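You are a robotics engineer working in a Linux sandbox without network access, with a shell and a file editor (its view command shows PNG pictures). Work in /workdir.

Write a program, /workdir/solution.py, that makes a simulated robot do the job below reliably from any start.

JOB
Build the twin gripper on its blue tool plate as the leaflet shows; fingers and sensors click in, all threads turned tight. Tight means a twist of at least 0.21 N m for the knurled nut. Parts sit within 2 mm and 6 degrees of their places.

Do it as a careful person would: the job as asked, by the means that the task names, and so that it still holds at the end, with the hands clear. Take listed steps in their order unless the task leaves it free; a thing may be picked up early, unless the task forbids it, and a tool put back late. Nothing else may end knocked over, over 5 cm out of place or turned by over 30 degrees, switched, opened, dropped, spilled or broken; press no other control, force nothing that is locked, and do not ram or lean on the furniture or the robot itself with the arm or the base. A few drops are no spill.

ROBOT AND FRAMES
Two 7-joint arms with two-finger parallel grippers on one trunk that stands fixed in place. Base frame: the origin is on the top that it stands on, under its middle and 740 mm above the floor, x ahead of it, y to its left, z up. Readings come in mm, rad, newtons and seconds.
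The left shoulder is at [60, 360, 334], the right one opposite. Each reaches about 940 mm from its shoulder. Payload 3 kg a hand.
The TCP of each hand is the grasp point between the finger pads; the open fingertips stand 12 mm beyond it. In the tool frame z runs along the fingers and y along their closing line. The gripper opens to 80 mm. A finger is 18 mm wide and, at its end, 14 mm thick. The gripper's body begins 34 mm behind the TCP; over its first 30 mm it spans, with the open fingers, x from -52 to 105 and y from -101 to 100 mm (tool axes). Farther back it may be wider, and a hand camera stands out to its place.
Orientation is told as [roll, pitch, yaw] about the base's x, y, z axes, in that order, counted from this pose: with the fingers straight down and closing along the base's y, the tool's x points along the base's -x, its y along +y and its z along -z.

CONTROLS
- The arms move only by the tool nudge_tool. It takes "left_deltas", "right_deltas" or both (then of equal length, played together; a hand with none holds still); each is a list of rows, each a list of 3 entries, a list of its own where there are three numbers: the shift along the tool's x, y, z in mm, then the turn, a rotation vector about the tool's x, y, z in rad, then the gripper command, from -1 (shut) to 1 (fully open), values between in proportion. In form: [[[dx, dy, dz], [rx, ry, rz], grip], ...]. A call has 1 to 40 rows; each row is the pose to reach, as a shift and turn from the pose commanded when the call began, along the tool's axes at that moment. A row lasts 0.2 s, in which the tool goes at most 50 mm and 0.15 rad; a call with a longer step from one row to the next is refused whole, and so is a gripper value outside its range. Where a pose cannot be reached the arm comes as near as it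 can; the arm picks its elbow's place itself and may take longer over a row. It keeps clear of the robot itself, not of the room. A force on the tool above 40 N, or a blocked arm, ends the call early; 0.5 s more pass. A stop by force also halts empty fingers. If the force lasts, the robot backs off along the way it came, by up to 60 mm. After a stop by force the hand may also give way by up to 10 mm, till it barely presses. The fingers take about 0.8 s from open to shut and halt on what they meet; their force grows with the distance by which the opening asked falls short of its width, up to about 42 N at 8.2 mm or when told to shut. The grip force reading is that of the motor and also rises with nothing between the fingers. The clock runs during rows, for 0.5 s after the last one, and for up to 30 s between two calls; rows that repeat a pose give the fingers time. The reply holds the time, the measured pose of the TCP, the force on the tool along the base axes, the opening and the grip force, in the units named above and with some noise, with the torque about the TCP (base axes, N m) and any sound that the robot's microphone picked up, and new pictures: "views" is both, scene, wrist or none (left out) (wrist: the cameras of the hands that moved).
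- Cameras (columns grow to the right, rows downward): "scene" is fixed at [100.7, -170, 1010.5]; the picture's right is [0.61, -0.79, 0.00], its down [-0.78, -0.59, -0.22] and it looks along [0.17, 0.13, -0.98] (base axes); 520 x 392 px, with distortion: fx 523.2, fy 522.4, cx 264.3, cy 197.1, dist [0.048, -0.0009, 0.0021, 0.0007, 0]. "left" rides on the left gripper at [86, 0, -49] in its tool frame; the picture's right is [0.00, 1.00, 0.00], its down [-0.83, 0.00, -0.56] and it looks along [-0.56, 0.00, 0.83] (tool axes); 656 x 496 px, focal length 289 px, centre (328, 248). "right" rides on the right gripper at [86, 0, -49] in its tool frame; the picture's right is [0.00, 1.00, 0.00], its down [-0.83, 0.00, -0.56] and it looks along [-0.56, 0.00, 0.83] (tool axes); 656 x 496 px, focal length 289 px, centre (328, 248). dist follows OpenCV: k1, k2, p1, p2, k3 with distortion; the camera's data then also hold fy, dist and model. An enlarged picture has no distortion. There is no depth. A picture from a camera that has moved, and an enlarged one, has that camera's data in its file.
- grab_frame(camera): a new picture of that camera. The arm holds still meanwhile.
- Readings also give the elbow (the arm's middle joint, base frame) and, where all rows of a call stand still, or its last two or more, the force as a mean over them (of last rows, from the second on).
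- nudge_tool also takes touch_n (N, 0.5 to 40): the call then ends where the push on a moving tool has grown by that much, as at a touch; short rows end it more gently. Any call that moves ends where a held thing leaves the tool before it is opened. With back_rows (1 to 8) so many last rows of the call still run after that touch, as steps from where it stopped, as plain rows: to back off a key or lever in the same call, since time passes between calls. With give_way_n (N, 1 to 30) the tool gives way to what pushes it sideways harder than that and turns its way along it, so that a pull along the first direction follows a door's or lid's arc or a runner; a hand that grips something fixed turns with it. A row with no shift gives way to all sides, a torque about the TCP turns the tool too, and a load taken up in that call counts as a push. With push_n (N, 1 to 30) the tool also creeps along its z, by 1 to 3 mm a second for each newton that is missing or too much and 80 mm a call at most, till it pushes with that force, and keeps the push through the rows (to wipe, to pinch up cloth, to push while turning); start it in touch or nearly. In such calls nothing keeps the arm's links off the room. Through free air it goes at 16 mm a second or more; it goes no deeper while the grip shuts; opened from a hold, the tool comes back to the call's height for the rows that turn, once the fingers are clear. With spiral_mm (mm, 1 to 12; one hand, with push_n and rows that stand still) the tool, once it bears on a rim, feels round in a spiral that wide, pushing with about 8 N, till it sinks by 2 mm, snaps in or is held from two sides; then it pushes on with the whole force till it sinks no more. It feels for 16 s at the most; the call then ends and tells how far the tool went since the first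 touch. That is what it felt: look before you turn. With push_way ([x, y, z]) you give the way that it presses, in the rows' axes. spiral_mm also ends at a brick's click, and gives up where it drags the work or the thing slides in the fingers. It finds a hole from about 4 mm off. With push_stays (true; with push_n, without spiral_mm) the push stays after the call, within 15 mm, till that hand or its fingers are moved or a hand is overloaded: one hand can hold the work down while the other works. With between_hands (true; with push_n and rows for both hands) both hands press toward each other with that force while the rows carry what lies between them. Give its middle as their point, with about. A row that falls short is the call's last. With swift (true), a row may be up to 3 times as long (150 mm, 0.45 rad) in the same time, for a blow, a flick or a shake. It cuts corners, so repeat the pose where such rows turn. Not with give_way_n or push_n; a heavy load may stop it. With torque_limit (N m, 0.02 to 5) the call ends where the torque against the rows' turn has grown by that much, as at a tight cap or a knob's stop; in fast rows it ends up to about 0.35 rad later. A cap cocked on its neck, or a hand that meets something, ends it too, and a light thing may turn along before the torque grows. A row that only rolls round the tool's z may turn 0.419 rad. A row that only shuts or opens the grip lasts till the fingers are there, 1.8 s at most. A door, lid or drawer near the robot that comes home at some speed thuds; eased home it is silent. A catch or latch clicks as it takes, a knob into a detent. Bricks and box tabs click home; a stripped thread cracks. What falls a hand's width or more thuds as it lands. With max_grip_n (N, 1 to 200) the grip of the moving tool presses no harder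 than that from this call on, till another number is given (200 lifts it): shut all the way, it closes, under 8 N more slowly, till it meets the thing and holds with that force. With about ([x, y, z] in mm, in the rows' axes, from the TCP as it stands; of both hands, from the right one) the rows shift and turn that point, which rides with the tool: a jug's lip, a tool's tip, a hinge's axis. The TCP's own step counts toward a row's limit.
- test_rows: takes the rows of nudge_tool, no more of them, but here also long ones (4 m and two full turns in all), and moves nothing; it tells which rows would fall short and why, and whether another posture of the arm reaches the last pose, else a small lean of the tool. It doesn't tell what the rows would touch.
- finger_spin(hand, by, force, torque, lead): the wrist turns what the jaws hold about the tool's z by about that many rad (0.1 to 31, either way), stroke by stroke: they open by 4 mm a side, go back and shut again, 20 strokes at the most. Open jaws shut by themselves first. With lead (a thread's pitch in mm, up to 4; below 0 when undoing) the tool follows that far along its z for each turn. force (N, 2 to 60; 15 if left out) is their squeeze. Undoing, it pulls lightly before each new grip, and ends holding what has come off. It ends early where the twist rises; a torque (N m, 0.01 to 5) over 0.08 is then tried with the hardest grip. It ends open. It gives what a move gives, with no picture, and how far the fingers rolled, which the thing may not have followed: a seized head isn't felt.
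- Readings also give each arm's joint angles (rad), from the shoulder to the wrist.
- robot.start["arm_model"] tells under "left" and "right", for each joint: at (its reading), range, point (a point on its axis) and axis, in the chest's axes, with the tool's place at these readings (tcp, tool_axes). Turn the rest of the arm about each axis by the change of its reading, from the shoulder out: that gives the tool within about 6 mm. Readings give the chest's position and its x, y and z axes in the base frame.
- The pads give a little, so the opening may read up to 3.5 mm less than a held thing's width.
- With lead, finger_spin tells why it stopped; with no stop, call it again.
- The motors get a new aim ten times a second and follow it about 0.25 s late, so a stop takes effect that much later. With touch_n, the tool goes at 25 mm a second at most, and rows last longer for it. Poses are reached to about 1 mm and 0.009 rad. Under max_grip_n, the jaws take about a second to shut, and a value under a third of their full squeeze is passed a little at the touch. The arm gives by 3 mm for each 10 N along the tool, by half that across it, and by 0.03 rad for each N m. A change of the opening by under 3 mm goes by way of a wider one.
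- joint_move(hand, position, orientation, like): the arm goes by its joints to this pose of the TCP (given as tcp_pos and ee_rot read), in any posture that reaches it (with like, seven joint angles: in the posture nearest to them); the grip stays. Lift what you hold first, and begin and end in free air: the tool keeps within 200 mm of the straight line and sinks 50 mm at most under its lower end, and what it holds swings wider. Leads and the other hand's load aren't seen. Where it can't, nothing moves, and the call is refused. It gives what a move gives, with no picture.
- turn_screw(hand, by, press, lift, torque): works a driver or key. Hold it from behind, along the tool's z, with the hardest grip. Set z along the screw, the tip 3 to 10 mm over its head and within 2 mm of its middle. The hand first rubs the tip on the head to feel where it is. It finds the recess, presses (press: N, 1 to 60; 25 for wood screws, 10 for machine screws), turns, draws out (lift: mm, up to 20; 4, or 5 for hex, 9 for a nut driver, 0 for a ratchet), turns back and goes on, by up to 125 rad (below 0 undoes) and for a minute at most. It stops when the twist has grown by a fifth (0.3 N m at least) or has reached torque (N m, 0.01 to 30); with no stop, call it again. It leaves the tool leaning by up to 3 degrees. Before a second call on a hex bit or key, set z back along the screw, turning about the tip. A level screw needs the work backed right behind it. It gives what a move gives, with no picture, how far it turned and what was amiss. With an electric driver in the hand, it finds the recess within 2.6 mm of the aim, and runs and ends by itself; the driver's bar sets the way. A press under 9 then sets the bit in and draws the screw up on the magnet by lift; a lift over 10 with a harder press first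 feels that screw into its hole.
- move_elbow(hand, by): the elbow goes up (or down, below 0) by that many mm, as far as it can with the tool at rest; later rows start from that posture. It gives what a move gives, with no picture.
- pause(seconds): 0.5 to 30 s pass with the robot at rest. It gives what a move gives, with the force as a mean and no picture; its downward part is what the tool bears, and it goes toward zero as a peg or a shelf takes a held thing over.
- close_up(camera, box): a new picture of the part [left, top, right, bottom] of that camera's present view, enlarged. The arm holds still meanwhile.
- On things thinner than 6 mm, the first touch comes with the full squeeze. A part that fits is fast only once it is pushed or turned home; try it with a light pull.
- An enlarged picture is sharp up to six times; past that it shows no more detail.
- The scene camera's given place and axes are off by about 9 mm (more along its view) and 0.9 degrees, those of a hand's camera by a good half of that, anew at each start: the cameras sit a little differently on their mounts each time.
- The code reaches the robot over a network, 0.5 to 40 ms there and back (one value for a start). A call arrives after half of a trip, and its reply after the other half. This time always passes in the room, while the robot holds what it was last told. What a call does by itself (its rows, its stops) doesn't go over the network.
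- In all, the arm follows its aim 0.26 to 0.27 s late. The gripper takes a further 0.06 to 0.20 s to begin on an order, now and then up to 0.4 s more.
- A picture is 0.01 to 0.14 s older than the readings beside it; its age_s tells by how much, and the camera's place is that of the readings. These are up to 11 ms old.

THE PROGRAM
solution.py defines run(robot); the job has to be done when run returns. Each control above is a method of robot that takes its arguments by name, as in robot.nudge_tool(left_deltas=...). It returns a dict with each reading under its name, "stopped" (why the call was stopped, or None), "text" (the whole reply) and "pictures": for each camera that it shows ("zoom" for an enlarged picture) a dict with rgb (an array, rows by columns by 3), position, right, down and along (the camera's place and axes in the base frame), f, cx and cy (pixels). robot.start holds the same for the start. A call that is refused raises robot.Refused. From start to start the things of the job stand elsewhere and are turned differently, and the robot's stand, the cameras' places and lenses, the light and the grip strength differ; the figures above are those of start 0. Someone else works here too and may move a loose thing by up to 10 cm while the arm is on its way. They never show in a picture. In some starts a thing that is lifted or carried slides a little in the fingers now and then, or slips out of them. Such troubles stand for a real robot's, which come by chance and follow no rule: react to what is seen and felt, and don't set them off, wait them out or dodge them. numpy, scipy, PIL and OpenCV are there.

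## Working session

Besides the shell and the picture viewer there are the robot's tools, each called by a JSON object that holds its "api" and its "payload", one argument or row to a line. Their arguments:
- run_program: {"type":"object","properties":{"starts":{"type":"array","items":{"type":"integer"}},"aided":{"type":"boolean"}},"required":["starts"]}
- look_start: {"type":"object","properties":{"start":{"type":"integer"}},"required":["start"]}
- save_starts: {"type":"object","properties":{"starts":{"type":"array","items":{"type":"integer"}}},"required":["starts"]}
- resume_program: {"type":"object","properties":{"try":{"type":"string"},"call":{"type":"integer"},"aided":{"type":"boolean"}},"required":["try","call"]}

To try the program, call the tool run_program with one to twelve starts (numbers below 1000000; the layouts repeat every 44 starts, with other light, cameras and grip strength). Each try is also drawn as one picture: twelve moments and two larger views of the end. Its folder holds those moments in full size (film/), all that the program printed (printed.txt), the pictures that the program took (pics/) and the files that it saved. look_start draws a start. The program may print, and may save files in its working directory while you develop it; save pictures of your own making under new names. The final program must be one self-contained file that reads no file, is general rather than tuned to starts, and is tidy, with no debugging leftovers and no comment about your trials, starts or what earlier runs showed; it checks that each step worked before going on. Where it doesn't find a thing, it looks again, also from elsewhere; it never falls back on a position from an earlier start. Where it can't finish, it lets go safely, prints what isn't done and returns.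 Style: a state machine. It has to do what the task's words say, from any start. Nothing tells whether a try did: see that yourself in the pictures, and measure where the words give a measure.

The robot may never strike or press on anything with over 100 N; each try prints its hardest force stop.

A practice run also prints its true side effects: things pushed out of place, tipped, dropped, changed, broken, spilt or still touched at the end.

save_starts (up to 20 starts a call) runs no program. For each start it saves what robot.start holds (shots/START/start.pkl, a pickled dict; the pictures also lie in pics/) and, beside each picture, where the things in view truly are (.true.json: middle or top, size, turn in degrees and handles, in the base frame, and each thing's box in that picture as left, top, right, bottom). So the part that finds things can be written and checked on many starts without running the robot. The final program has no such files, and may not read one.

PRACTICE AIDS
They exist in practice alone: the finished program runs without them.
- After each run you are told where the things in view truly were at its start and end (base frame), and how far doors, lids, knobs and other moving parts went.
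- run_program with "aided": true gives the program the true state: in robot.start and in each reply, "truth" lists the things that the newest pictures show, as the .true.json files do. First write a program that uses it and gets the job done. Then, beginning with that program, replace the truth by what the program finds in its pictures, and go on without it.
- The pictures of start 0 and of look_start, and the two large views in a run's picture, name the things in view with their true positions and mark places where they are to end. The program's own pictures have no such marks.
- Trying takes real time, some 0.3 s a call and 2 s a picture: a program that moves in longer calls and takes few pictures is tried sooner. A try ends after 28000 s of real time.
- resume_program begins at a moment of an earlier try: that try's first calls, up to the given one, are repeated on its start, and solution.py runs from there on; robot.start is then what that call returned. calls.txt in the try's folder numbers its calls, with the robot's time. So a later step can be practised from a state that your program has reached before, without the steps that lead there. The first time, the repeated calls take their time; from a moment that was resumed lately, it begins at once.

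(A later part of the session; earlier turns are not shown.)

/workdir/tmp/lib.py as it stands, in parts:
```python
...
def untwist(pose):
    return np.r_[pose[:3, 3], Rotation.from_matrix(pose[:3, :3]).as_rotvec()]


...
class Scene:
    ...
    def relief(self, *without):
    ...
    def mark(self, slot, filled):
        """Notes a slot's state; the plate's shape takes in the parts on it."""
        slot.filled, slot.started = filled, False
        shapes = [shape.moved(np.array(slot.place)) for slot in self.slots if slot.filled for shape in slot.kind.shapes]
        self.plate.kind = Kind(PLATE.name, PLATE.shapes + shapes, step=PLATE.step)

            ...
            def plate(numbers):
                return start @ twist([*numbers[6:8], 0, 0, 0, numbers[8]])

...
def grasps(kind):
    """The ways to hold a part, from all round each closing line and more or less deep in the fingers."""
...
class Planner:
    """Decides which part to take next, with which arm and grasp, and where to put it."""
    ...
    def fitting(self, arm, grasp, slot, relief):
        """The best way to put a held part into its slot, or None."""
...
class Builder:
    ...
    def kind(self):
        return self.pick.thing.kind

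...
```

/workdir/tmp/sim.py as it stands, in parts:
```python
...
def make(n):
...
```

```bash
cd /workdir/tmp; cat > fit.py <<'E'
from sim import *
for n in sys.argv[1:]:
  for H in (75,32):
    Planner.HOVER=H
    arms,S=make(n); P=Planner(S,arms); loose=S.loose; S.loose=[]; out=[]
    for sl in S.slots:
        R=S.relief()
        ms=[max([g.merit*pl.merit for g in grasps(sl.kind) if g.lean<.01 and (pl:=P.fitting(a,g,sl,R))],default=0) for a in arms]
        out.append(f'{sl.kind.name.replace(" finger","").split()[-1][:3]} {ms[0]*100:.0f}/{ms[1]*100:.0f}'); S.mark(sl,True)
    print(n,H,untwist(S.plate.pose)[[0,1,5]].round(1),' '.join(out),flush=True)
E
export OMP_NUM_THREADS=1 OPENBLAS_NUM_THREADS=1; (timeout 500 python fit.py 13 0 12 16 19 2 > o1.txt 2>&1 &  sleep 2; timeout 500 python fit.py 4 3 21 30 38 40 > o2.txt 2>&1; wait); cat o1.txt o2.txt
```

```text
13 75 [ 136.8 -181.2   -2.6] bus 29/11 bus 0/0 bod 84/0 bod 0/0 nut 33/9 nut 0/0 sen 63/16 sen 0/0 vee 84/0 vee 0/0 fla 32/0 fla 0/0
13 32 [ 136.8 -181.2   -2.6] bus 29/15 bus 0/0 bod 84/32 bod 0/0 nut 33/13 nut 0/18 sen 63/24 sen 0/0 vee 84/0 vee 0/0 fla 33/0 fla 0/0
0 75 [328.9 -78.4  -1.5] bus 29/29 bus 29/28 bod 87/87 bod 85/82 nut 36/36 nut 36/21 sen 63/63 sen 63/63 vee 91/91 vee 91/91 fla 15/32 fla 25/30
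0 32 [328.9 -78.4  -1.5] bus 29/29 bus 29/29 bod 87/87 bod 85/84 nut 36/36 nut 36/23 sen 63/63 sen 63/63 vee 91/91 vee 91/90 fla 20/32 fla 26/29
12 75 [346.4 -25.    1.8] bus 29/29 bus 29/29 bod 87/87 bod 85/85 nut 36/36 nut 36/36 sen 63/63 sen 63/63 vee 91/91 vee 91/91 fla 32/13 fla 45/26
12 32 [346.4 -25.    1.8] bus 29/29 bus 29/29 bod 87/87 bod 85/85 nut 36/36 nut 36/36 sen 63/63 sen 63/63 vee 91/91 vee 91/91 fla 32/13 fla 45/26
16 75 [ 301.6 -119.2    2.9] bus 29/27 bus 29/7 bod 87/79 bod 85/0 nut 36/36 nut 36/31 sen 44/44 sen 46/0 vee 91/87 vee 91/0 fla 32/28 fla 32/0
16 32 [ 301.6 -119.2    2.9] bus 29/28 bus 29/17 bod 87/81 bod 85/24 nut 36/36 nut 36/33 sen 44/46 sen 47/20 vee 91/87 vee 91/0 fla 32/28 fla 32/0
19 75 [ 362.3 -502.9    1.5] bus 0/24 bus 0/7 bod 0/69 bod 0/0 nut 0/36 nut 0/32 sen 0/33 sen 0/0 vee 0/77 vee 0/0 fla 0/35 fla 0/0
19 32 [ 362.3 -502.9    1.5] bus 0/25 bus 0/19 bod 0/71 bod 0/24 nut 0/36 nut 0/34 sen 0/34 sen 0/20 vee 0/76 vee 0/0 fla 0/34 fla 0/0
2 75 [381.2 -72.7   0. ] bus 29/29 bus 29/29 bod 87/87 bod 84/84 nut 36/34 nut 0/0 sen 63/38 sen 0/0 vee 91/91 vee 91/91 fla 45/45 fla 13/13
2 32 [381.2 -72.7   0. ] bus 29/29 bus 29/29 bod 87/87 bod 84/84 nut 36/35 nut 0/0 sen 63/47 sen 0/0 vee 91/91 vee 91/91 fla 45/45 fla 13/13
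4 75 [ 264.7 -221.4   -2. ] bus 29/8 bus 26/12 bod 87/0 bod 75/19 nut 36/0 nut 0/0 sen 63/33 sen 57/6 vee 91/0 vee 82/0 fla 13/0 fla 19/0
4 32 [ 264.7 -221.4   -2. ] bus 29/15 bus 29/16 bod 87/26 bod 75/34 nut 36/12 nut 0/12 sen 63/33 sen 57/23 vee 91/0 vee 82/0 fla 13/0 fla 19/0
3 75 [ 201.5 -199.4    1.7] bus 0/0 bus 29/10 bod 0/0 bod 77/20 nut 36/8 nut 36/0 sen 0/0 sen 28/16 vee 0/0 vee 75/0 fla 0/0 fla 40/0
3 32 [ 201.5 -199.4    1.7] bus 0/14 bus 29/14 bod 0/0 bod 84/31 nut 36/12 nut 36/7 sen 0/0 sen 28/24 vee 0/0 vee 84/0 fla 0/0 fla 40/0
21 75 [251.9 -93.8  -1.6] bus 29/29 bus 29/8 bod 87/87 bod 85/0 nut 36/30 nut 36/9 sen 63/63 sen 63/35 vee 91/91 vee 91/0 fla 18/44 fla 35/0
21 32 [251.9 -93.8  -1.6] bus 29/29 bus 29/14 bod 87/87 bod 85/24 nut 36/32 nut 36/13 sen 63/63 sen 63/36 vee 91/91 vee 91/0 fla 28/44 fla 37/0
30 75 [212.1 -41.2   2.1] bus 29/15 bus 29/29 bod 87/46 bod 63/84 nut 36/35 nut 35/36 sen 49/0 sen 0/50 vee 91/39 vee 84/81 fla 32/17 fla 45/18
30 32 [212.1 -41.2   2.1] bus 29/21 bus 29/29 bod 87/47 bod 77/84 nut 36/36 nut 36/36 sen 51/20 sen 23/52 vee 91/42 vee 84/80 fla 32/17 fla 45/18
38 75 [237.9 -34.1   0.2] bus 29/24 bus 29/29 bod 75/68 bod 85/85 nut 36/0 nut 36/36 sen 32/13 sen 63/41 vee 45/64 vee 91/91 fla 32/27 fla 45/45
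38 32 [237.9 -34.1   0.2] bus 29/26 bus 29/29 bod 75/70 bod 85/85 nut 36/6 nut 36/36 sen 32/13 sen 63/46 vee 45/70 vee 91/91 fla 32/27 fla 45/45
40 75 [ 313.3 -234.8   -1.3] bus 29/7 bus 29/8 bod 87/27 bod 85/0 nut 36/9 nut 33/10 sen 63/47 sen 63/36 vee 91/34 vee 91/0 fla 29/0 fla 29/0
40 32 [ 313.3 -234.8   -1.3] bus 29/18 bus 29/11 bod 87/25 bod 85/24 nut 36/8 nut 33/14 sen 63/49 sen 63/39 vee 91/34 vee 91/0 fla 29/0 fla 29/0
```

```bash
cd /workdir && wc -l src/*.py && ls tmp scenes runs | head -100
```

```text
   77 src/a_head.py
  227 src/b_shapes.py
  180 src/c_vision.py
  181 src/d_space.py
  235 src/e_arm.py
  113 src/f_search.py
  211 src/g_scene.py
  289 src/h_plan.py
  490 src/i_build.py
 2003 total
runs:
002_start1
005_start0
006_start0
007_start0
008_start0
009_start0
010_start0
011_start0
012_start0
013_start0
013_start19
013_start30
014_start12
014_start13
014_start16
014_start19
014_start21
014_start38
014_start4
014_start40
014_start46
014_start47
015_start0
015_start12
016_start0
016_start12
016_start6
016_start8
017_start8
018_start8
019_start8
020_start11
020_start22
020_start29
020_start32
020_start35
020_start8
021_start11
021_start22
021_start29
021_start35
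021_start36

tmp:
a.png
b.png
base.py
cal.pkl
cal_r0.npy
col.npy
d1.py
data.py
dbg.py
e0.py
e1.py
e2.py
e3.py
ed.py
fit.py
fp.py
jm.py
jm2.py
kin.py
l8.txt
lay.py
leaf.py
lean.py
lib.py
m0.png
m1.png
m1.py
m2.py
m3.py
meas.py
mkscene.py
mont.py
o1.txt
o2.txt
prof.py
reach.py
scenes
sim.py
src_v1
st.py
t0.py
t1.py
t2.py
t3.py
t4.py
t5.py
t6.py
t7.py
top.pyls: cannot access 'scenes': No such file or directory
```

```bash
cd /workdir && cat src/a_head.py src/b_shapes.py src/d_space.py
```

```text
"""Builds the twin gripper on its tool plate.

The hand cameras survey the mat and are calibrated on the plate. A state machine then fetches
one part after the other, fits it by sight and touch, and checks it before it goes on.
Lengths are in mm, angles in rad, and a pose is a 4 x 4 matrix in the base frame.
"""
import contextlib
import functools
import itertools
from dataclasses import dataclass

import cv2
import numpy as np
from scipy import ndimage
from scipy.spatial.transform import Rotation


# ---------------------------------------------------------------- poses

X, Y, Z = np.eye(3)
DOWN = np.diag([-1.0, 1.0, -1.0, 1.0])  # the tool with its fingers straight down


def shift(x=0.0, y=0.0, z=0.0):
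    pose = np.eye(4)
    pose[:3, 3] = x, y, z
    return pose


def turn(vector):
    pose = np.eye(4)
    pose[:3, :3] = Rotation.from_rotvec(vector).as_matrix()
    return pose


def twist(six):
    """The pose made of a shift and a rotation vector."""
    return shift(*six[:3]) @ turn(six[3:])


def untwist(pose):
    return np.r_[pose[:3, 3], Rotation.from_matrix(pose[:3, :3]).as_rotvec()]


def inverse(pose):
    return np.linalg.inv(pose)


def carry(pose, points):
    """Points given in a frame, in the frame that holds its pose (or each of its poses)."""
    return np.asarray(points) @ np.swapaxes(pose[..., :3, :3], -1, -2) + pose[..., None, :3, 3]


def unit(vectors):
    return vectors / np.maximum(np.linalg.norm(vectors, axis=-1, keepdims=True), 1e-9)


def distance(a, b):
    """How far two poses are apart, seen from above."""
    return float(np.linalg.norm(a[:2, 3] - b[:2, 3]))


def spread(low, high, step):
    """Evenly spaced values from low to high, at most a step apart."""
    return np.linspace(low, high, int(np.ceil(abs(high - low) / step)) + 1)


def circle(count):
    return np.arange(count) * 2 * np.pi / count


class Trouble(Exception):
    """A step did not go as planned."""


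class NoWay(Trouble):
    """An arm cannot get to where it should go."""


# ---------------------------------------------------------------- shapes

def line(a, b, step):
    """Samples of a straight edge: rows of a point and the edge's direction there."""
    a, b = np.asarray(a, float), np.asarray(b, float)
    count = max(1, round(np.linalg.norm(b - a) / step))
    points = a + (b - a) * ((np.arange(count) + 0.5) / count)[:, None]
    return np.hstack([points, np.tile(unit(b - a), (count, 1))])


def ring(x, y, z, radius, step):
    angle = circle(max(10, round(2 * np.pi * radius / step)))
    cos, sin, flat = np.cos(angle), np.sin(angle), np.zeros_like(angle)
    return np.c_[x + radius * cos, y + radius * sin, z + flat, -sin, cos, flat]


def across_slab(start, way, low, high):
    """Between which shares of its way a ray is within the bounds."""
    way = np.where(abs(way) < 1e-9, 1e-9, way)
    a, b = (low - start) / way, (high - start) / way
    return np.minimum(a, b), np.maximum(a, b)


class Box:
    """A block; one without thickness is a mark on a face."""

    def __init__(self, a, b, paint=None):
        self.low, self.high = np.minimum(a, b).astype(float), np.maximum(a, b).astype(float)
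        self.paint = paint
        self.flat = (self.high - self.low).min() == 0
        self.corners = np.array(list(itertools.product(*zip(self.low, self.high))))

    def moved(self, offset):
        return Box(self.low + offset, self.high + offset, self.paint)

    def holds(self, points, margin=0.0):
        return ((points >= self.low - margin) & (points <= self.high + margin)).all(-1)

    def blocks(self, points, eye):
        enter, leave = across_slab(points, eye - points, self.low + 0.2, self.high - 0.2)
        return np.maximum(enter.max(-1), 0) < np.minimum(leave.min(-1), 1)

    def skin(self, step):
        """Points on the faces, with their normals."""
        faces = []
        for axis, (level, sign) in itertools.product(range(3), ((self.low, -1), (self.high, 1))):
            lines = [spread(low, high, step) for low, high in zip(self.low, self.high)]
            lines[axis] = level[axis:axis + 1]
            face = np.stack(np.meshgrid(*lines), -1).reshape(-1, 3)
            faces.append(np.hstack([face, np.tile(sign * np.eye(3)[axis], (len(face), 1))]))
        return np.vstack(faces)

    def inner(self, depth):
        """The same shape with its faces' borders left out by so much."""
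        depth = np.minimum(depth, (self.high - self.low) / 2)
        return Box(self.low + depth, self.high - depth), depth

    def edges(self, step):
        corners = np.unique(self.corners, axis=0)
        return np.vstack([line(a, b, step) for a, b in itertools.combinations(corners, 2)
                          if np.count_nonzero(a - b) == 1])

    def outline(self, eye, step):
        return np.zeros((0, 6))


class Rod:
    """An upright cylinder with chamfered ends; one without height is a round mark."""

    def __init__(self, radius, bottom, top, paint=None, at=(0, 0), chamfer=0.0):
        self.radius, self.bottom, self.top, self.chamfer = radius, bottom, top, chamfer
        self.at, self.paint, self.flat = np.array(at, float), paint, bottom == top

    def moved(self, offset):
        return Rod(self.radius, self.bottom + offset[2], self.top + offset[2], self.paint,
                   self.at + offset[:2], self.chamfer)

    def holds(self, points, margin=0.0):
        return ((np.linalg.norm(points[..., :2] - self.at, axis=-1) <= self.radius + margin)
                & (points[..., 2] >= self.bottom - margin) & (points[..., 2] <= self.top + margin))

    def blocks(self, points, eye):
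        way = eye - points
        enter, leave = across_slab(points[:, 2], way[:, 2], self.bottom + 0.2, self.top - 0.2)
        enter, leave = np.maximum(enter, 0), np.minimum(leave, 1)
        offset, way = points[:, :2] - self.at, way[:, :2]
        nearest = np.clip(-(offset * way).sum(1) / ((way ** 2).sum(1) + 1e-9), enter, leave)
        return (enter < leave) & (np.linalg.norm(offset + nearest[:, None] * way, axis=1) < self.radius - 0.2)

    def skin(self, step):
        faces = []
        for z in spread(self.bottom, self.top, step):
            rim = ring(*self.at, z, self.radius, step)
            faces.append(np.hstack([rim[:, :3], np.cross(rim[:, 3:], Z)]))
        for (z, sign), radius in itertools.product(((self.bottom, -1), (self.top, 1)),
                                                   spread(0, self.radius, step)[1:]):
            rim = ring(*self.at, z, radius, step)
            faces.append(np.hstack([rim[:, :3], np.tile(sign * Z, (len(rim), 1))]))
        return np.vstack(faces)

    def inner(self, depth):
        depth = np.array([depth, depth, min(depth, (self.top - self.bottom) / 2)])
        return Rod(self.radius - depth[0], self.bottom + depth[2], self.top - depth[2], at=self.at), depth

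    def edges(self, step):
        return np.vstack([ring(*self.at, z, self.radius, step)
                          for z in {self.bottom + self.chamfer, self.top - self.chamfer}])

    def outline(self, eye, step):
        """The two lines along which the side turns away from the eye."""
        offset = eye[:2] - self.at
        if self.flat or np.linalg.norm(offset) < 3 * self.radius:
            return np.zeros((0, 6))
        angles = np.arctan2(offset[1], offset[0]) + np.arccos(self.radius / np.linalg.norm(offset)) * np.r_[-1, 1]
        feet = self.at + self.radius * np.c_[np.cos(angles), np.sin(angles)]
        return np.vstack([line((*foot, self.bottom + 1), (*foot, self.top - 1), step) for foot in feet])


PAINTS = ('mat', 'grey', 'dark', 'blue', 'green', 'orange', 'yellow', 'brass')


class Kind:
    """The shape of one sort of thing, with the samples by which pictures are matched to it."""

    def __init__(self, name, shapes, rests=(np.eye(4),), step=2.0, rounded=False):
        self.name, self.shapes, self.step, self.rounded = name, shapes, step, rounded
        self.solids = [shape for shape in shapes if not shape.flat]
        self.points = np.vstack([solid.skin(1.9)[:, :3] for solid in self.solids])
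        self.coarse = np.vstack([solid.skin(9)[:, :3] for solid in self.solids])
        self.middle = (self.points.min(0) + self.points.max(0)) / 2
        self.radius = np.linalg.norm(self.points - self.middle, axis=1).max()
        self.rests = [self.on_table(rest) for rest in rests]
        self.edges = np.vstack([self.creases(shape) for shape in shapes])
        self.patches = np.vstack([self.painted(shape) for shape in shapes if shape.paint])

    def on_table(self, pose):
        """The pose with the thing's middle over the origin and its lowest point at zero."""
        x, y, _ = carry(pose, [self.middle])[0]
        return shift(-x, -y, -carry(pose, self.points)[:, 2].min()) @ pose

    def holds(self, points, margin=0.0):
        return np.any([solid.holds(points, margin) for solid in self.solids], axis=0)

    def blocks(self, points, eye):
        return np.any([solid.blocks(points, eye) for solid in self.solids], axis=0)

    def creases(self, shape):
        """A shape's edges, less those where it runs flush into another one."""
        edges = shape.edges(self.step)
        if shape.flat or isinstance(shape, Rod):
            return edges
        first = np.roll(edges[:, 3:], 1, axis=1)
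        second = np.roll(first, 1, axis=1)
        filled = sum(self.holds(edges[:, :3] + 0.2 * (a * first + b * second)).astype(int)
                     for a, b in itertools.product((-1, 1), repeat=2))
        return edges[filled % 2 == 1]

    def painted(self, shape):
        """Rows of a point on the open surface, its normal and the number of its paint."""
        inner, depth = shape.inner(1.3)
        skin = inner.skin(1.5 * self.step)
        skin[:, :3] += skin[:, 3:] * depth
        keep = ~self.holds(skin[:, :3] + 0.5 * skin[:, 3:])
        if shape.flat:
            keep &= self.holds(skin[:, :3] - 0.5 * skin[:, 3:]) & (abs(skin[:, 3:]) @ depth == 0)
        else:
            for mark in self.shapes:
                keep &= ~(mark.flat & mark.holds(skin[:, :3], 1.0))
        return np.c_[skin[keep], np.full(keep.sum(), PAINTS.index(shape.paint))]

    def visible_edges(self, eye):
        edges = np.vstack([self.edges] + [solid.outline(eye, self.step) for solid in self.solids])
        rays = unit(eye - edges[:, :3])
        return edges[~self.blocks(edges[:, :3] + 1.2 * rays, eye) & (abs((rays * edges[:, 3:]).sum(1)) < 0.95)]

    def visible_patches(self, eye):
        patches = self.patches[(unit(eye - self.patches[:, :3]) * self.patches[:, 3:6]).sum(1) > 0.35]
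        return patches[~self.blocks(patches[:, :3], eye)]


def finger(name, paint, side):
    """A finger whose blade stands on the given side (in x) of its base."""
    shapes = [Box((-4.5, -4.5, 0), (4.5, 4.5, 9), 'grey'), Box((-8, -8, 9), (8, 8, 21), paint),
              Box((0, -8, 21), (8 * side, 8, 53), paint)]
    rests = [np.eye(4), turn(np.pi / 2 * X), turn(-np.pi / 2 * X), turn(side * np.pi / 2 * Y),
             turn(-side * (np.pi / 2 + 0.245) * Y), turn(np.pi * X)]
    return Kind(name, shapes, rests)


SIDES = (-1, 1)
PLATE = Kind('tool plate', [
    Box((-90, -60, 0), (90, 60, 12), 'blue'), Box((-25, -53, 12), (25, -39, 12), 'grey'),
    *[Rod(4, 12, 27, at=(52 * side, -42), chamfer=1.0) for side in SIDES],
    *[Rod(radius, 12, 12, at=(52 * side, y)) for side in SIDES for radius, y in ((7, 12), (5, 47))]], step=4.0)
BUSH = Kind('centring bush', [
    Rod(6, 0, 19, 'brass', chamfer=1.0), Rod(3, 19, 19, 'dark'), Rod(3, 0, 0, 'dark')],
    [np.eye(4), turn(np.pi / 2 * X)], step=1.5, rounded=True)
BODY = Kind('gripper body', [
    Box((-23, -14, 0), (23, 14, 46), 'grey'), Box((-14, -68, 0), (14, -14, 8), 'grey'),
    *[Box((2.5 * side, -11, 46), (22.5 * side, 11, 58), 'grey') for side in SIDES],
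    *[Box((7.2 * side, -5.3, 58), (17.8 * side, 5.3, 58), 'dark') for side in SIDES],
    Box((-23, -14, 18), (23, -14, 28), 'dark'), Rod(4.6, 8, 8, at=(0, -54))],
    [np.eye(4), turn(np.pi / 2 * Y), turn(-np.pi / 2 * Y), turn(-np.pi / 2 * X), turn(np.pi * X),
     turn(0.72 * X)], step=3.0)
NUT = Kind('knurled nut', [
    Rod(14, 5.7, 16, 'grey', chamfer=0.6), Rod(9, 0, 5.7, 'grey'), Rod(4.3, 16, 16), Rod(4.3, 0, 0)],
    [np.eye(4), turn(np.pi * X), turn(np.pi / 2 * X)], rounded=True)
SENSOR = Kind('sleeve sensor', [
    Rod(4, 0, 8.2, 'grey', chamfer=0.6), Rod(8.4, 8.2, 12.4, 'grey'), Rod(6, 12.4, 32.3, 'grey'),
    Rod(7, 32.3, 58, 'yellow', chamfer=0.4)],
    [np.eye(4), turn(1.6 * X), turn(np.pi * X)], rounded=True)
VEE = finger('vee finger', 'green', 1)
FLAT = finger('flat finger', 'orange', -1)
HOLES = [(x, y) for x in (-22, 22) for y in (-22, 22)]  # of the finger stand
FINGER_STAND = Kind('finger stand', [
    Box((-40, -40, 0), (40, 40, 13), 'grey'), Box((-60, -12, 0), (60, 12, 4), 'grey'),
    *[Rod(4.5, 4, 7, at=(50 * side, 0)) for side in SIDES],
    *[Box((x - 4.7, y - 4.7, 13), (x + 4.7, y + 4.7, 13)) for x, y in HOLES]], step=4.0)
SENSOR_STAND = Kind('sensor stand', [
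    Box((-40, -15, 0), (40, 15, 15), 'grey'), Box((-60, -12, 0), (60, 12, 4), 'grey'),
    *[Rod(4.5, 4, 7, at=(50 * side, 0)) for side in SIDES],
    *[Rod(4.3, 15, 15, at=(22 * side, 0)) for side in SIDES]], step=4.0)
PARTS = (BUSH, BODY, NUT, SENSOR, VEE, FLAT)
FINGERS = (VEE, FLAT)
CLICKING = (SENSOR, VEE, FLAT)


# ---------------------------------------------------------------- the robot's shape and its room

HAND = [Box((-21, -104, -111), (21, 104, -35)),     # palm
        Box((-53, -18, -82), (-21, 18, -45)),       # connector
        Box((78, -14, -82), (112, 14, -49)),        # camera
        Box((21, -10, -100), (85, 10, -68)),        # its bracket
        Box((-44, -44, -160), (44, 90, -108))]      # flange
FINGERTIP = 12.5  # how far the fingers reach beyond the TCP
BALL = np.array([[0, 0, -1]] + [[np.cos(a) * r, np.sin(a) * r, z]
                                for r, z in ((1, 0), (0.7, -0.7)) for a in circle(8)])


@functools.lru_cache(maxsize=64)
def finger_boxes(opening):
    layers = ((9, 0, 15, -5, FINGERTIP), (10, 7, 21, -12, -5), (10, 9, 26.5, -36, -12))
    return [Box((-half, side * (opening / 2 + inner), top), (half, side * (opening / 2 + outer), tip))
            for side in (-1, 1) for half, inner, outer, top, tip in layers]


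def shell(boxes, step):
    """Points on the boxes, but for their faces toward the wrist."""
    skin = np.vstack([box.skin(step) for box in boxes])
    return np.unique(skin[skin[:, 5] > -1, :3], axis=0)


HAND_POINTS = shell(HAND, 14)


@functools.lru_cache(maxsize=64)
def hand_points(opening):
    return np.vstack([shell(finger_boxes(opening), 9), HAND_POINTS])


class Relief:
    """The height of whatever stands at each place of the table."""
    CELL = 2.0
    CORNER = np.array([-340.0, -1100.0])
    SIZE = (600, 1100)
    MARGINS = (2, 4, 8, 14, 24)
    NOTHING, WALL = -100.0, 2000.0

    def __init__(self, heights=None):
        self.heights = np.full(self.SIZE, self.NOTHING, np.float32) if heights is None else heights.copy()
        self.widened = {}

    @classmethod
    def cells(cls, points):
        return tuple(np.clip((points[..., axis] - corner) / cls.CELL + 0.5, 0, size - 1).astype(int)
                     for axis, (corner, size) in enumerate(zip(cls.CORNER, cls.SIZE)))

    @classmethod
    @functools.cache
    def places(cls):
        return np.indices(cls.SIZE) * cls.CELL + cls.CORNER[:, None, None]

    @classmethod
    def of_room(cls, edge=-450.0):
        """The camera mast, the walls, and the shelf that stands beyond the table's right edge."""
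        relief = cls()
        x, y = cls.places()
        relief.heights[np.hypot(x, y) < 54] = 42
        relief.heights[(abs(y) < 30) & (x > -30) & (x < 73)] = 102
        relief.heights[(abs(y) < 34) & (x < 38)] = cls.WALL
        relief.heights[(x > 700) | (x < -300) | (y > 980) | (y < edge - 530) | ((x < 0) & (y < edge - 40))] = cls.WALL
        return relief

    def add(self, points):
        np.maximum.at(self.heights, self.cells(points), points[:, 2])
        self.widened = {}
        return self

    def widen(self, margin):
        """The heights with everything made wider by the margin."""
        if margin not in self.widened:
            reach = int(np.ceil(margin / self.CELL))
            disc = np.hypot(*(np.indices((2 * reach + 1,) * 2) - reach)) <= reach + 0.3
            self.widened[margin] = cv2.dilate(self.heights, disc.astype(np.uint8))
        return self.widened[margin]

    def clearance(self, points, margins=MARGINS):
        """The room that each set of points has; zero or less where it touches something."""
        cells, heights = np.ravel_multi_index(self.cells(points), self.SIZE), points[..., 2].astype(np.float32)
        return np.max([np.minimum((heights - self.widen(margin).take(cells)).min(-1), margin)
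                       for margin in margins], axis=0)


class Kinematics:
    """Joint angles to poses and back, for many poses at once."""
    PARKED = np.array([-1.05, -0.3, 0.0, 2.3, 0.0, 1.14, -0.8])
    RADII = np.array([72, 64, 62, 58, 58, 64, 64, 64, 60, 60, 60, 56, 44, 56, 56, 56, 48.0])
    TRUNK, WRIST = slice(0, 5), slice(13, None)  # which of these balls belong to the arm's foot and to its end
    SLACK = 0.45  # a distance from the joints' ends that is wide enough

    def __init__(self, start, side):
        model = start['arm_model'][side]
        chest = shift(*start['chest position'])
        chest[:3, :3] = np.array(start['chest axes']).T
        tool = shift(*model['tcp'])
        tool[:3, :3] = np.array(model['tool_axes']).T
        self.tool = chest @ tool
        self.zero = np.array(model['at'])
        self.low, self.high = np.array(model['range']).T
        self.points = carry(chest, model['point'])
        self.axes = unit(np.array(model['axis']) @ chest[:3, :3].T)
        self.shoulder = self.points[0]
        self.inner_side = -np.sign(self.forward(0 * self.zero[None])[2][0, 5, 1] * self.shoulder[1])

    def forward(self, joints):
        """The tool's poses, and a point and the direction of each joint's axis."""
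        frame = np.tile(np.eye(4), (len(joints), 1, 1))
        points, axes = [], []
        for point, axis, angle in zip(self.points, self.axes, (joints - self.zero).T):
            points.append(frame[:, :3, :3] @ point + frame[:, :3, 3])
            axes.append(frame[:, :3, :3] @ axis)
            frame[:, :3, :3] = frame[:, :3, :3] @ Rotation.from_rotvec(angle[:, None] * axis).as_matrix()
            frame[:, :3, 3] = points[-1] - frame[:, :3, :3] @ point
        return frame @ self.tool, np.stack(points, 1), np.stack(axes, 1)

    def solve(self, poses, seeds):
        """Joint angles near the seeds but away from the joints' ends, and whether they reach the poses."""
        joints = np.array(seeds, float)
        miss = np.ones(len(joints))
        for turn_number in range(22):
            todo = np.flatnonzero((miss > 3e-4) & ((miss < 0.15) | (turn_number < 10)))
            if not len(todo):
                break
            tool, points, axes = self.forward(joints[todo])
            spin = Rotation.from_matrix(poses[todo, :3, :3] @ np.swapaxes(tool[:, :3, :3], 1, 2))
            error = np.hstack([(poses[todo, :3, 3] - tool[:, :3, 3]) / 300, spin.as_rotvec()])
            miss[todo] = np.linalg.norm(error, axis=1)
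            slopes = np.concatenate([np.cross(axes, tool[:, None, :3, 3] - points) / 300, axes], 2)
            ease = np.clip(joints[todo], self.low + self.SLACK, self.high - self.SLACK) - joints[todo]
            ease *= 0.5 * (turn_number < 10)
            error -= (ease[:, None] @ slopes)[:, 0]
            normal = np.swapaxes(slopes, 1, 2) @ slopes + 1e-3 * np.eye(6)
            step = ease + (slopes @ np.linalg.solve(normal, error[..., None]))[..., 0]
            step /= np.maximum(1, abs(step).max(1, keepdims=True) / 0.5)
            joints[todo] = np.clip(joints[todo] + step, self.low + 0.03, self.high - 0.03)
        return joints, miss < 2e-3

    def seeds(self, poses, swivel, flip):
        """Rough joint angles for the poses, with the third and the fifth joint as given."""
        wrist = poses[:, :3, 3] - 210 * poses[:, :3, 2] - self.shoulder
        bearing = np.arctan2(wrist[:, 1], wrist[:, 0])
        seeds = np.tile([0, 0.3, swivel, 2.8, flip, 0.1, 0] if flip else [0, 0.2, swivel, 2.2, 0, 0.75, 0], (len(poses), 1))
        seeds[:, 0] = np.sign(self.axes[0, 2]) * bearing - swivel
        tool, _, axes = self.forward(seeds)
        rest = np.swapaxes(tool[:, :3, :3], 1, 2) @ poses[:, :3, :3]
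        roll = np.arctan2(rest[:, 1, 0] - rest[:, 0, 1], rest[:, 0, 0] + rest[:, 1, 1])
        middle = (self.low[6] + self.high[6]) / 2
        seeds[:, 6] = (roll * (axes[:, 6] * tool[:, :3, 2]).sum(1) - middle + np.pi) % (2 * np.pi) - np.pi + middle
        return seeds

    def slack(self, joints):
        """How far each posture is from a joint's end and from a stretched elbow."""
        ends = np.minimum(joints - self.low, self.high - joints)
        ends[:, 3] = np.minimum(2 * ends[:, 3], joints[:, 3] - 0.7)
        return ends.min(1)

    def balls(self, joints):
        """The middles of balls that cover the arm, from its foot to its flange."""
        tool, points, axes = self.forward(joints)
        shoulder, top, elbow, wrist, flange = (points[:, i] for i in (1, 2, 3, 4, 6))
        back = axes[:, 4] * np.sign(((elbow - wrist) * axes[:, 4]).sum(1, keepdims=True))
        return np.stack(
            [shoulder - drop * Z for drop in (310, 220, 130)]
            + [shoulder + side * 72 * axes[:, 1] for side in SIDES]
            + [shoulder + share * (top - shoulder) for share in (0.25, 0.55, 0.85)]
            + [elbow + side * 52 * axes[:, 3] for side in SIDES]
            + [wrist + length * back + self.inner_side * offset * axes[:, 5]
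               for length, offset in ((300, 0), (205, 25), (105, 80), (0, 75), (0, 0))]
            + [flange - length * tool[:, :3, 2] for length in (130, 55)], 1)


def gap_to_balls(points, radii, balls, ball_radii):
    """The least gap between each set of points (or balls) and its set of balls."""
    square = ((points ** 2).sum(-1)[..., None] + (balls ** 2).sum(-1)[..., None, :]
              - 2 * points @ np.swapaxes(balls, -1, -2))
    return (np.sqrt(np.maximum(square, 0)) - np.reshape(radii, (-1, 1)) - ball_radii).min((-1, -2))
```

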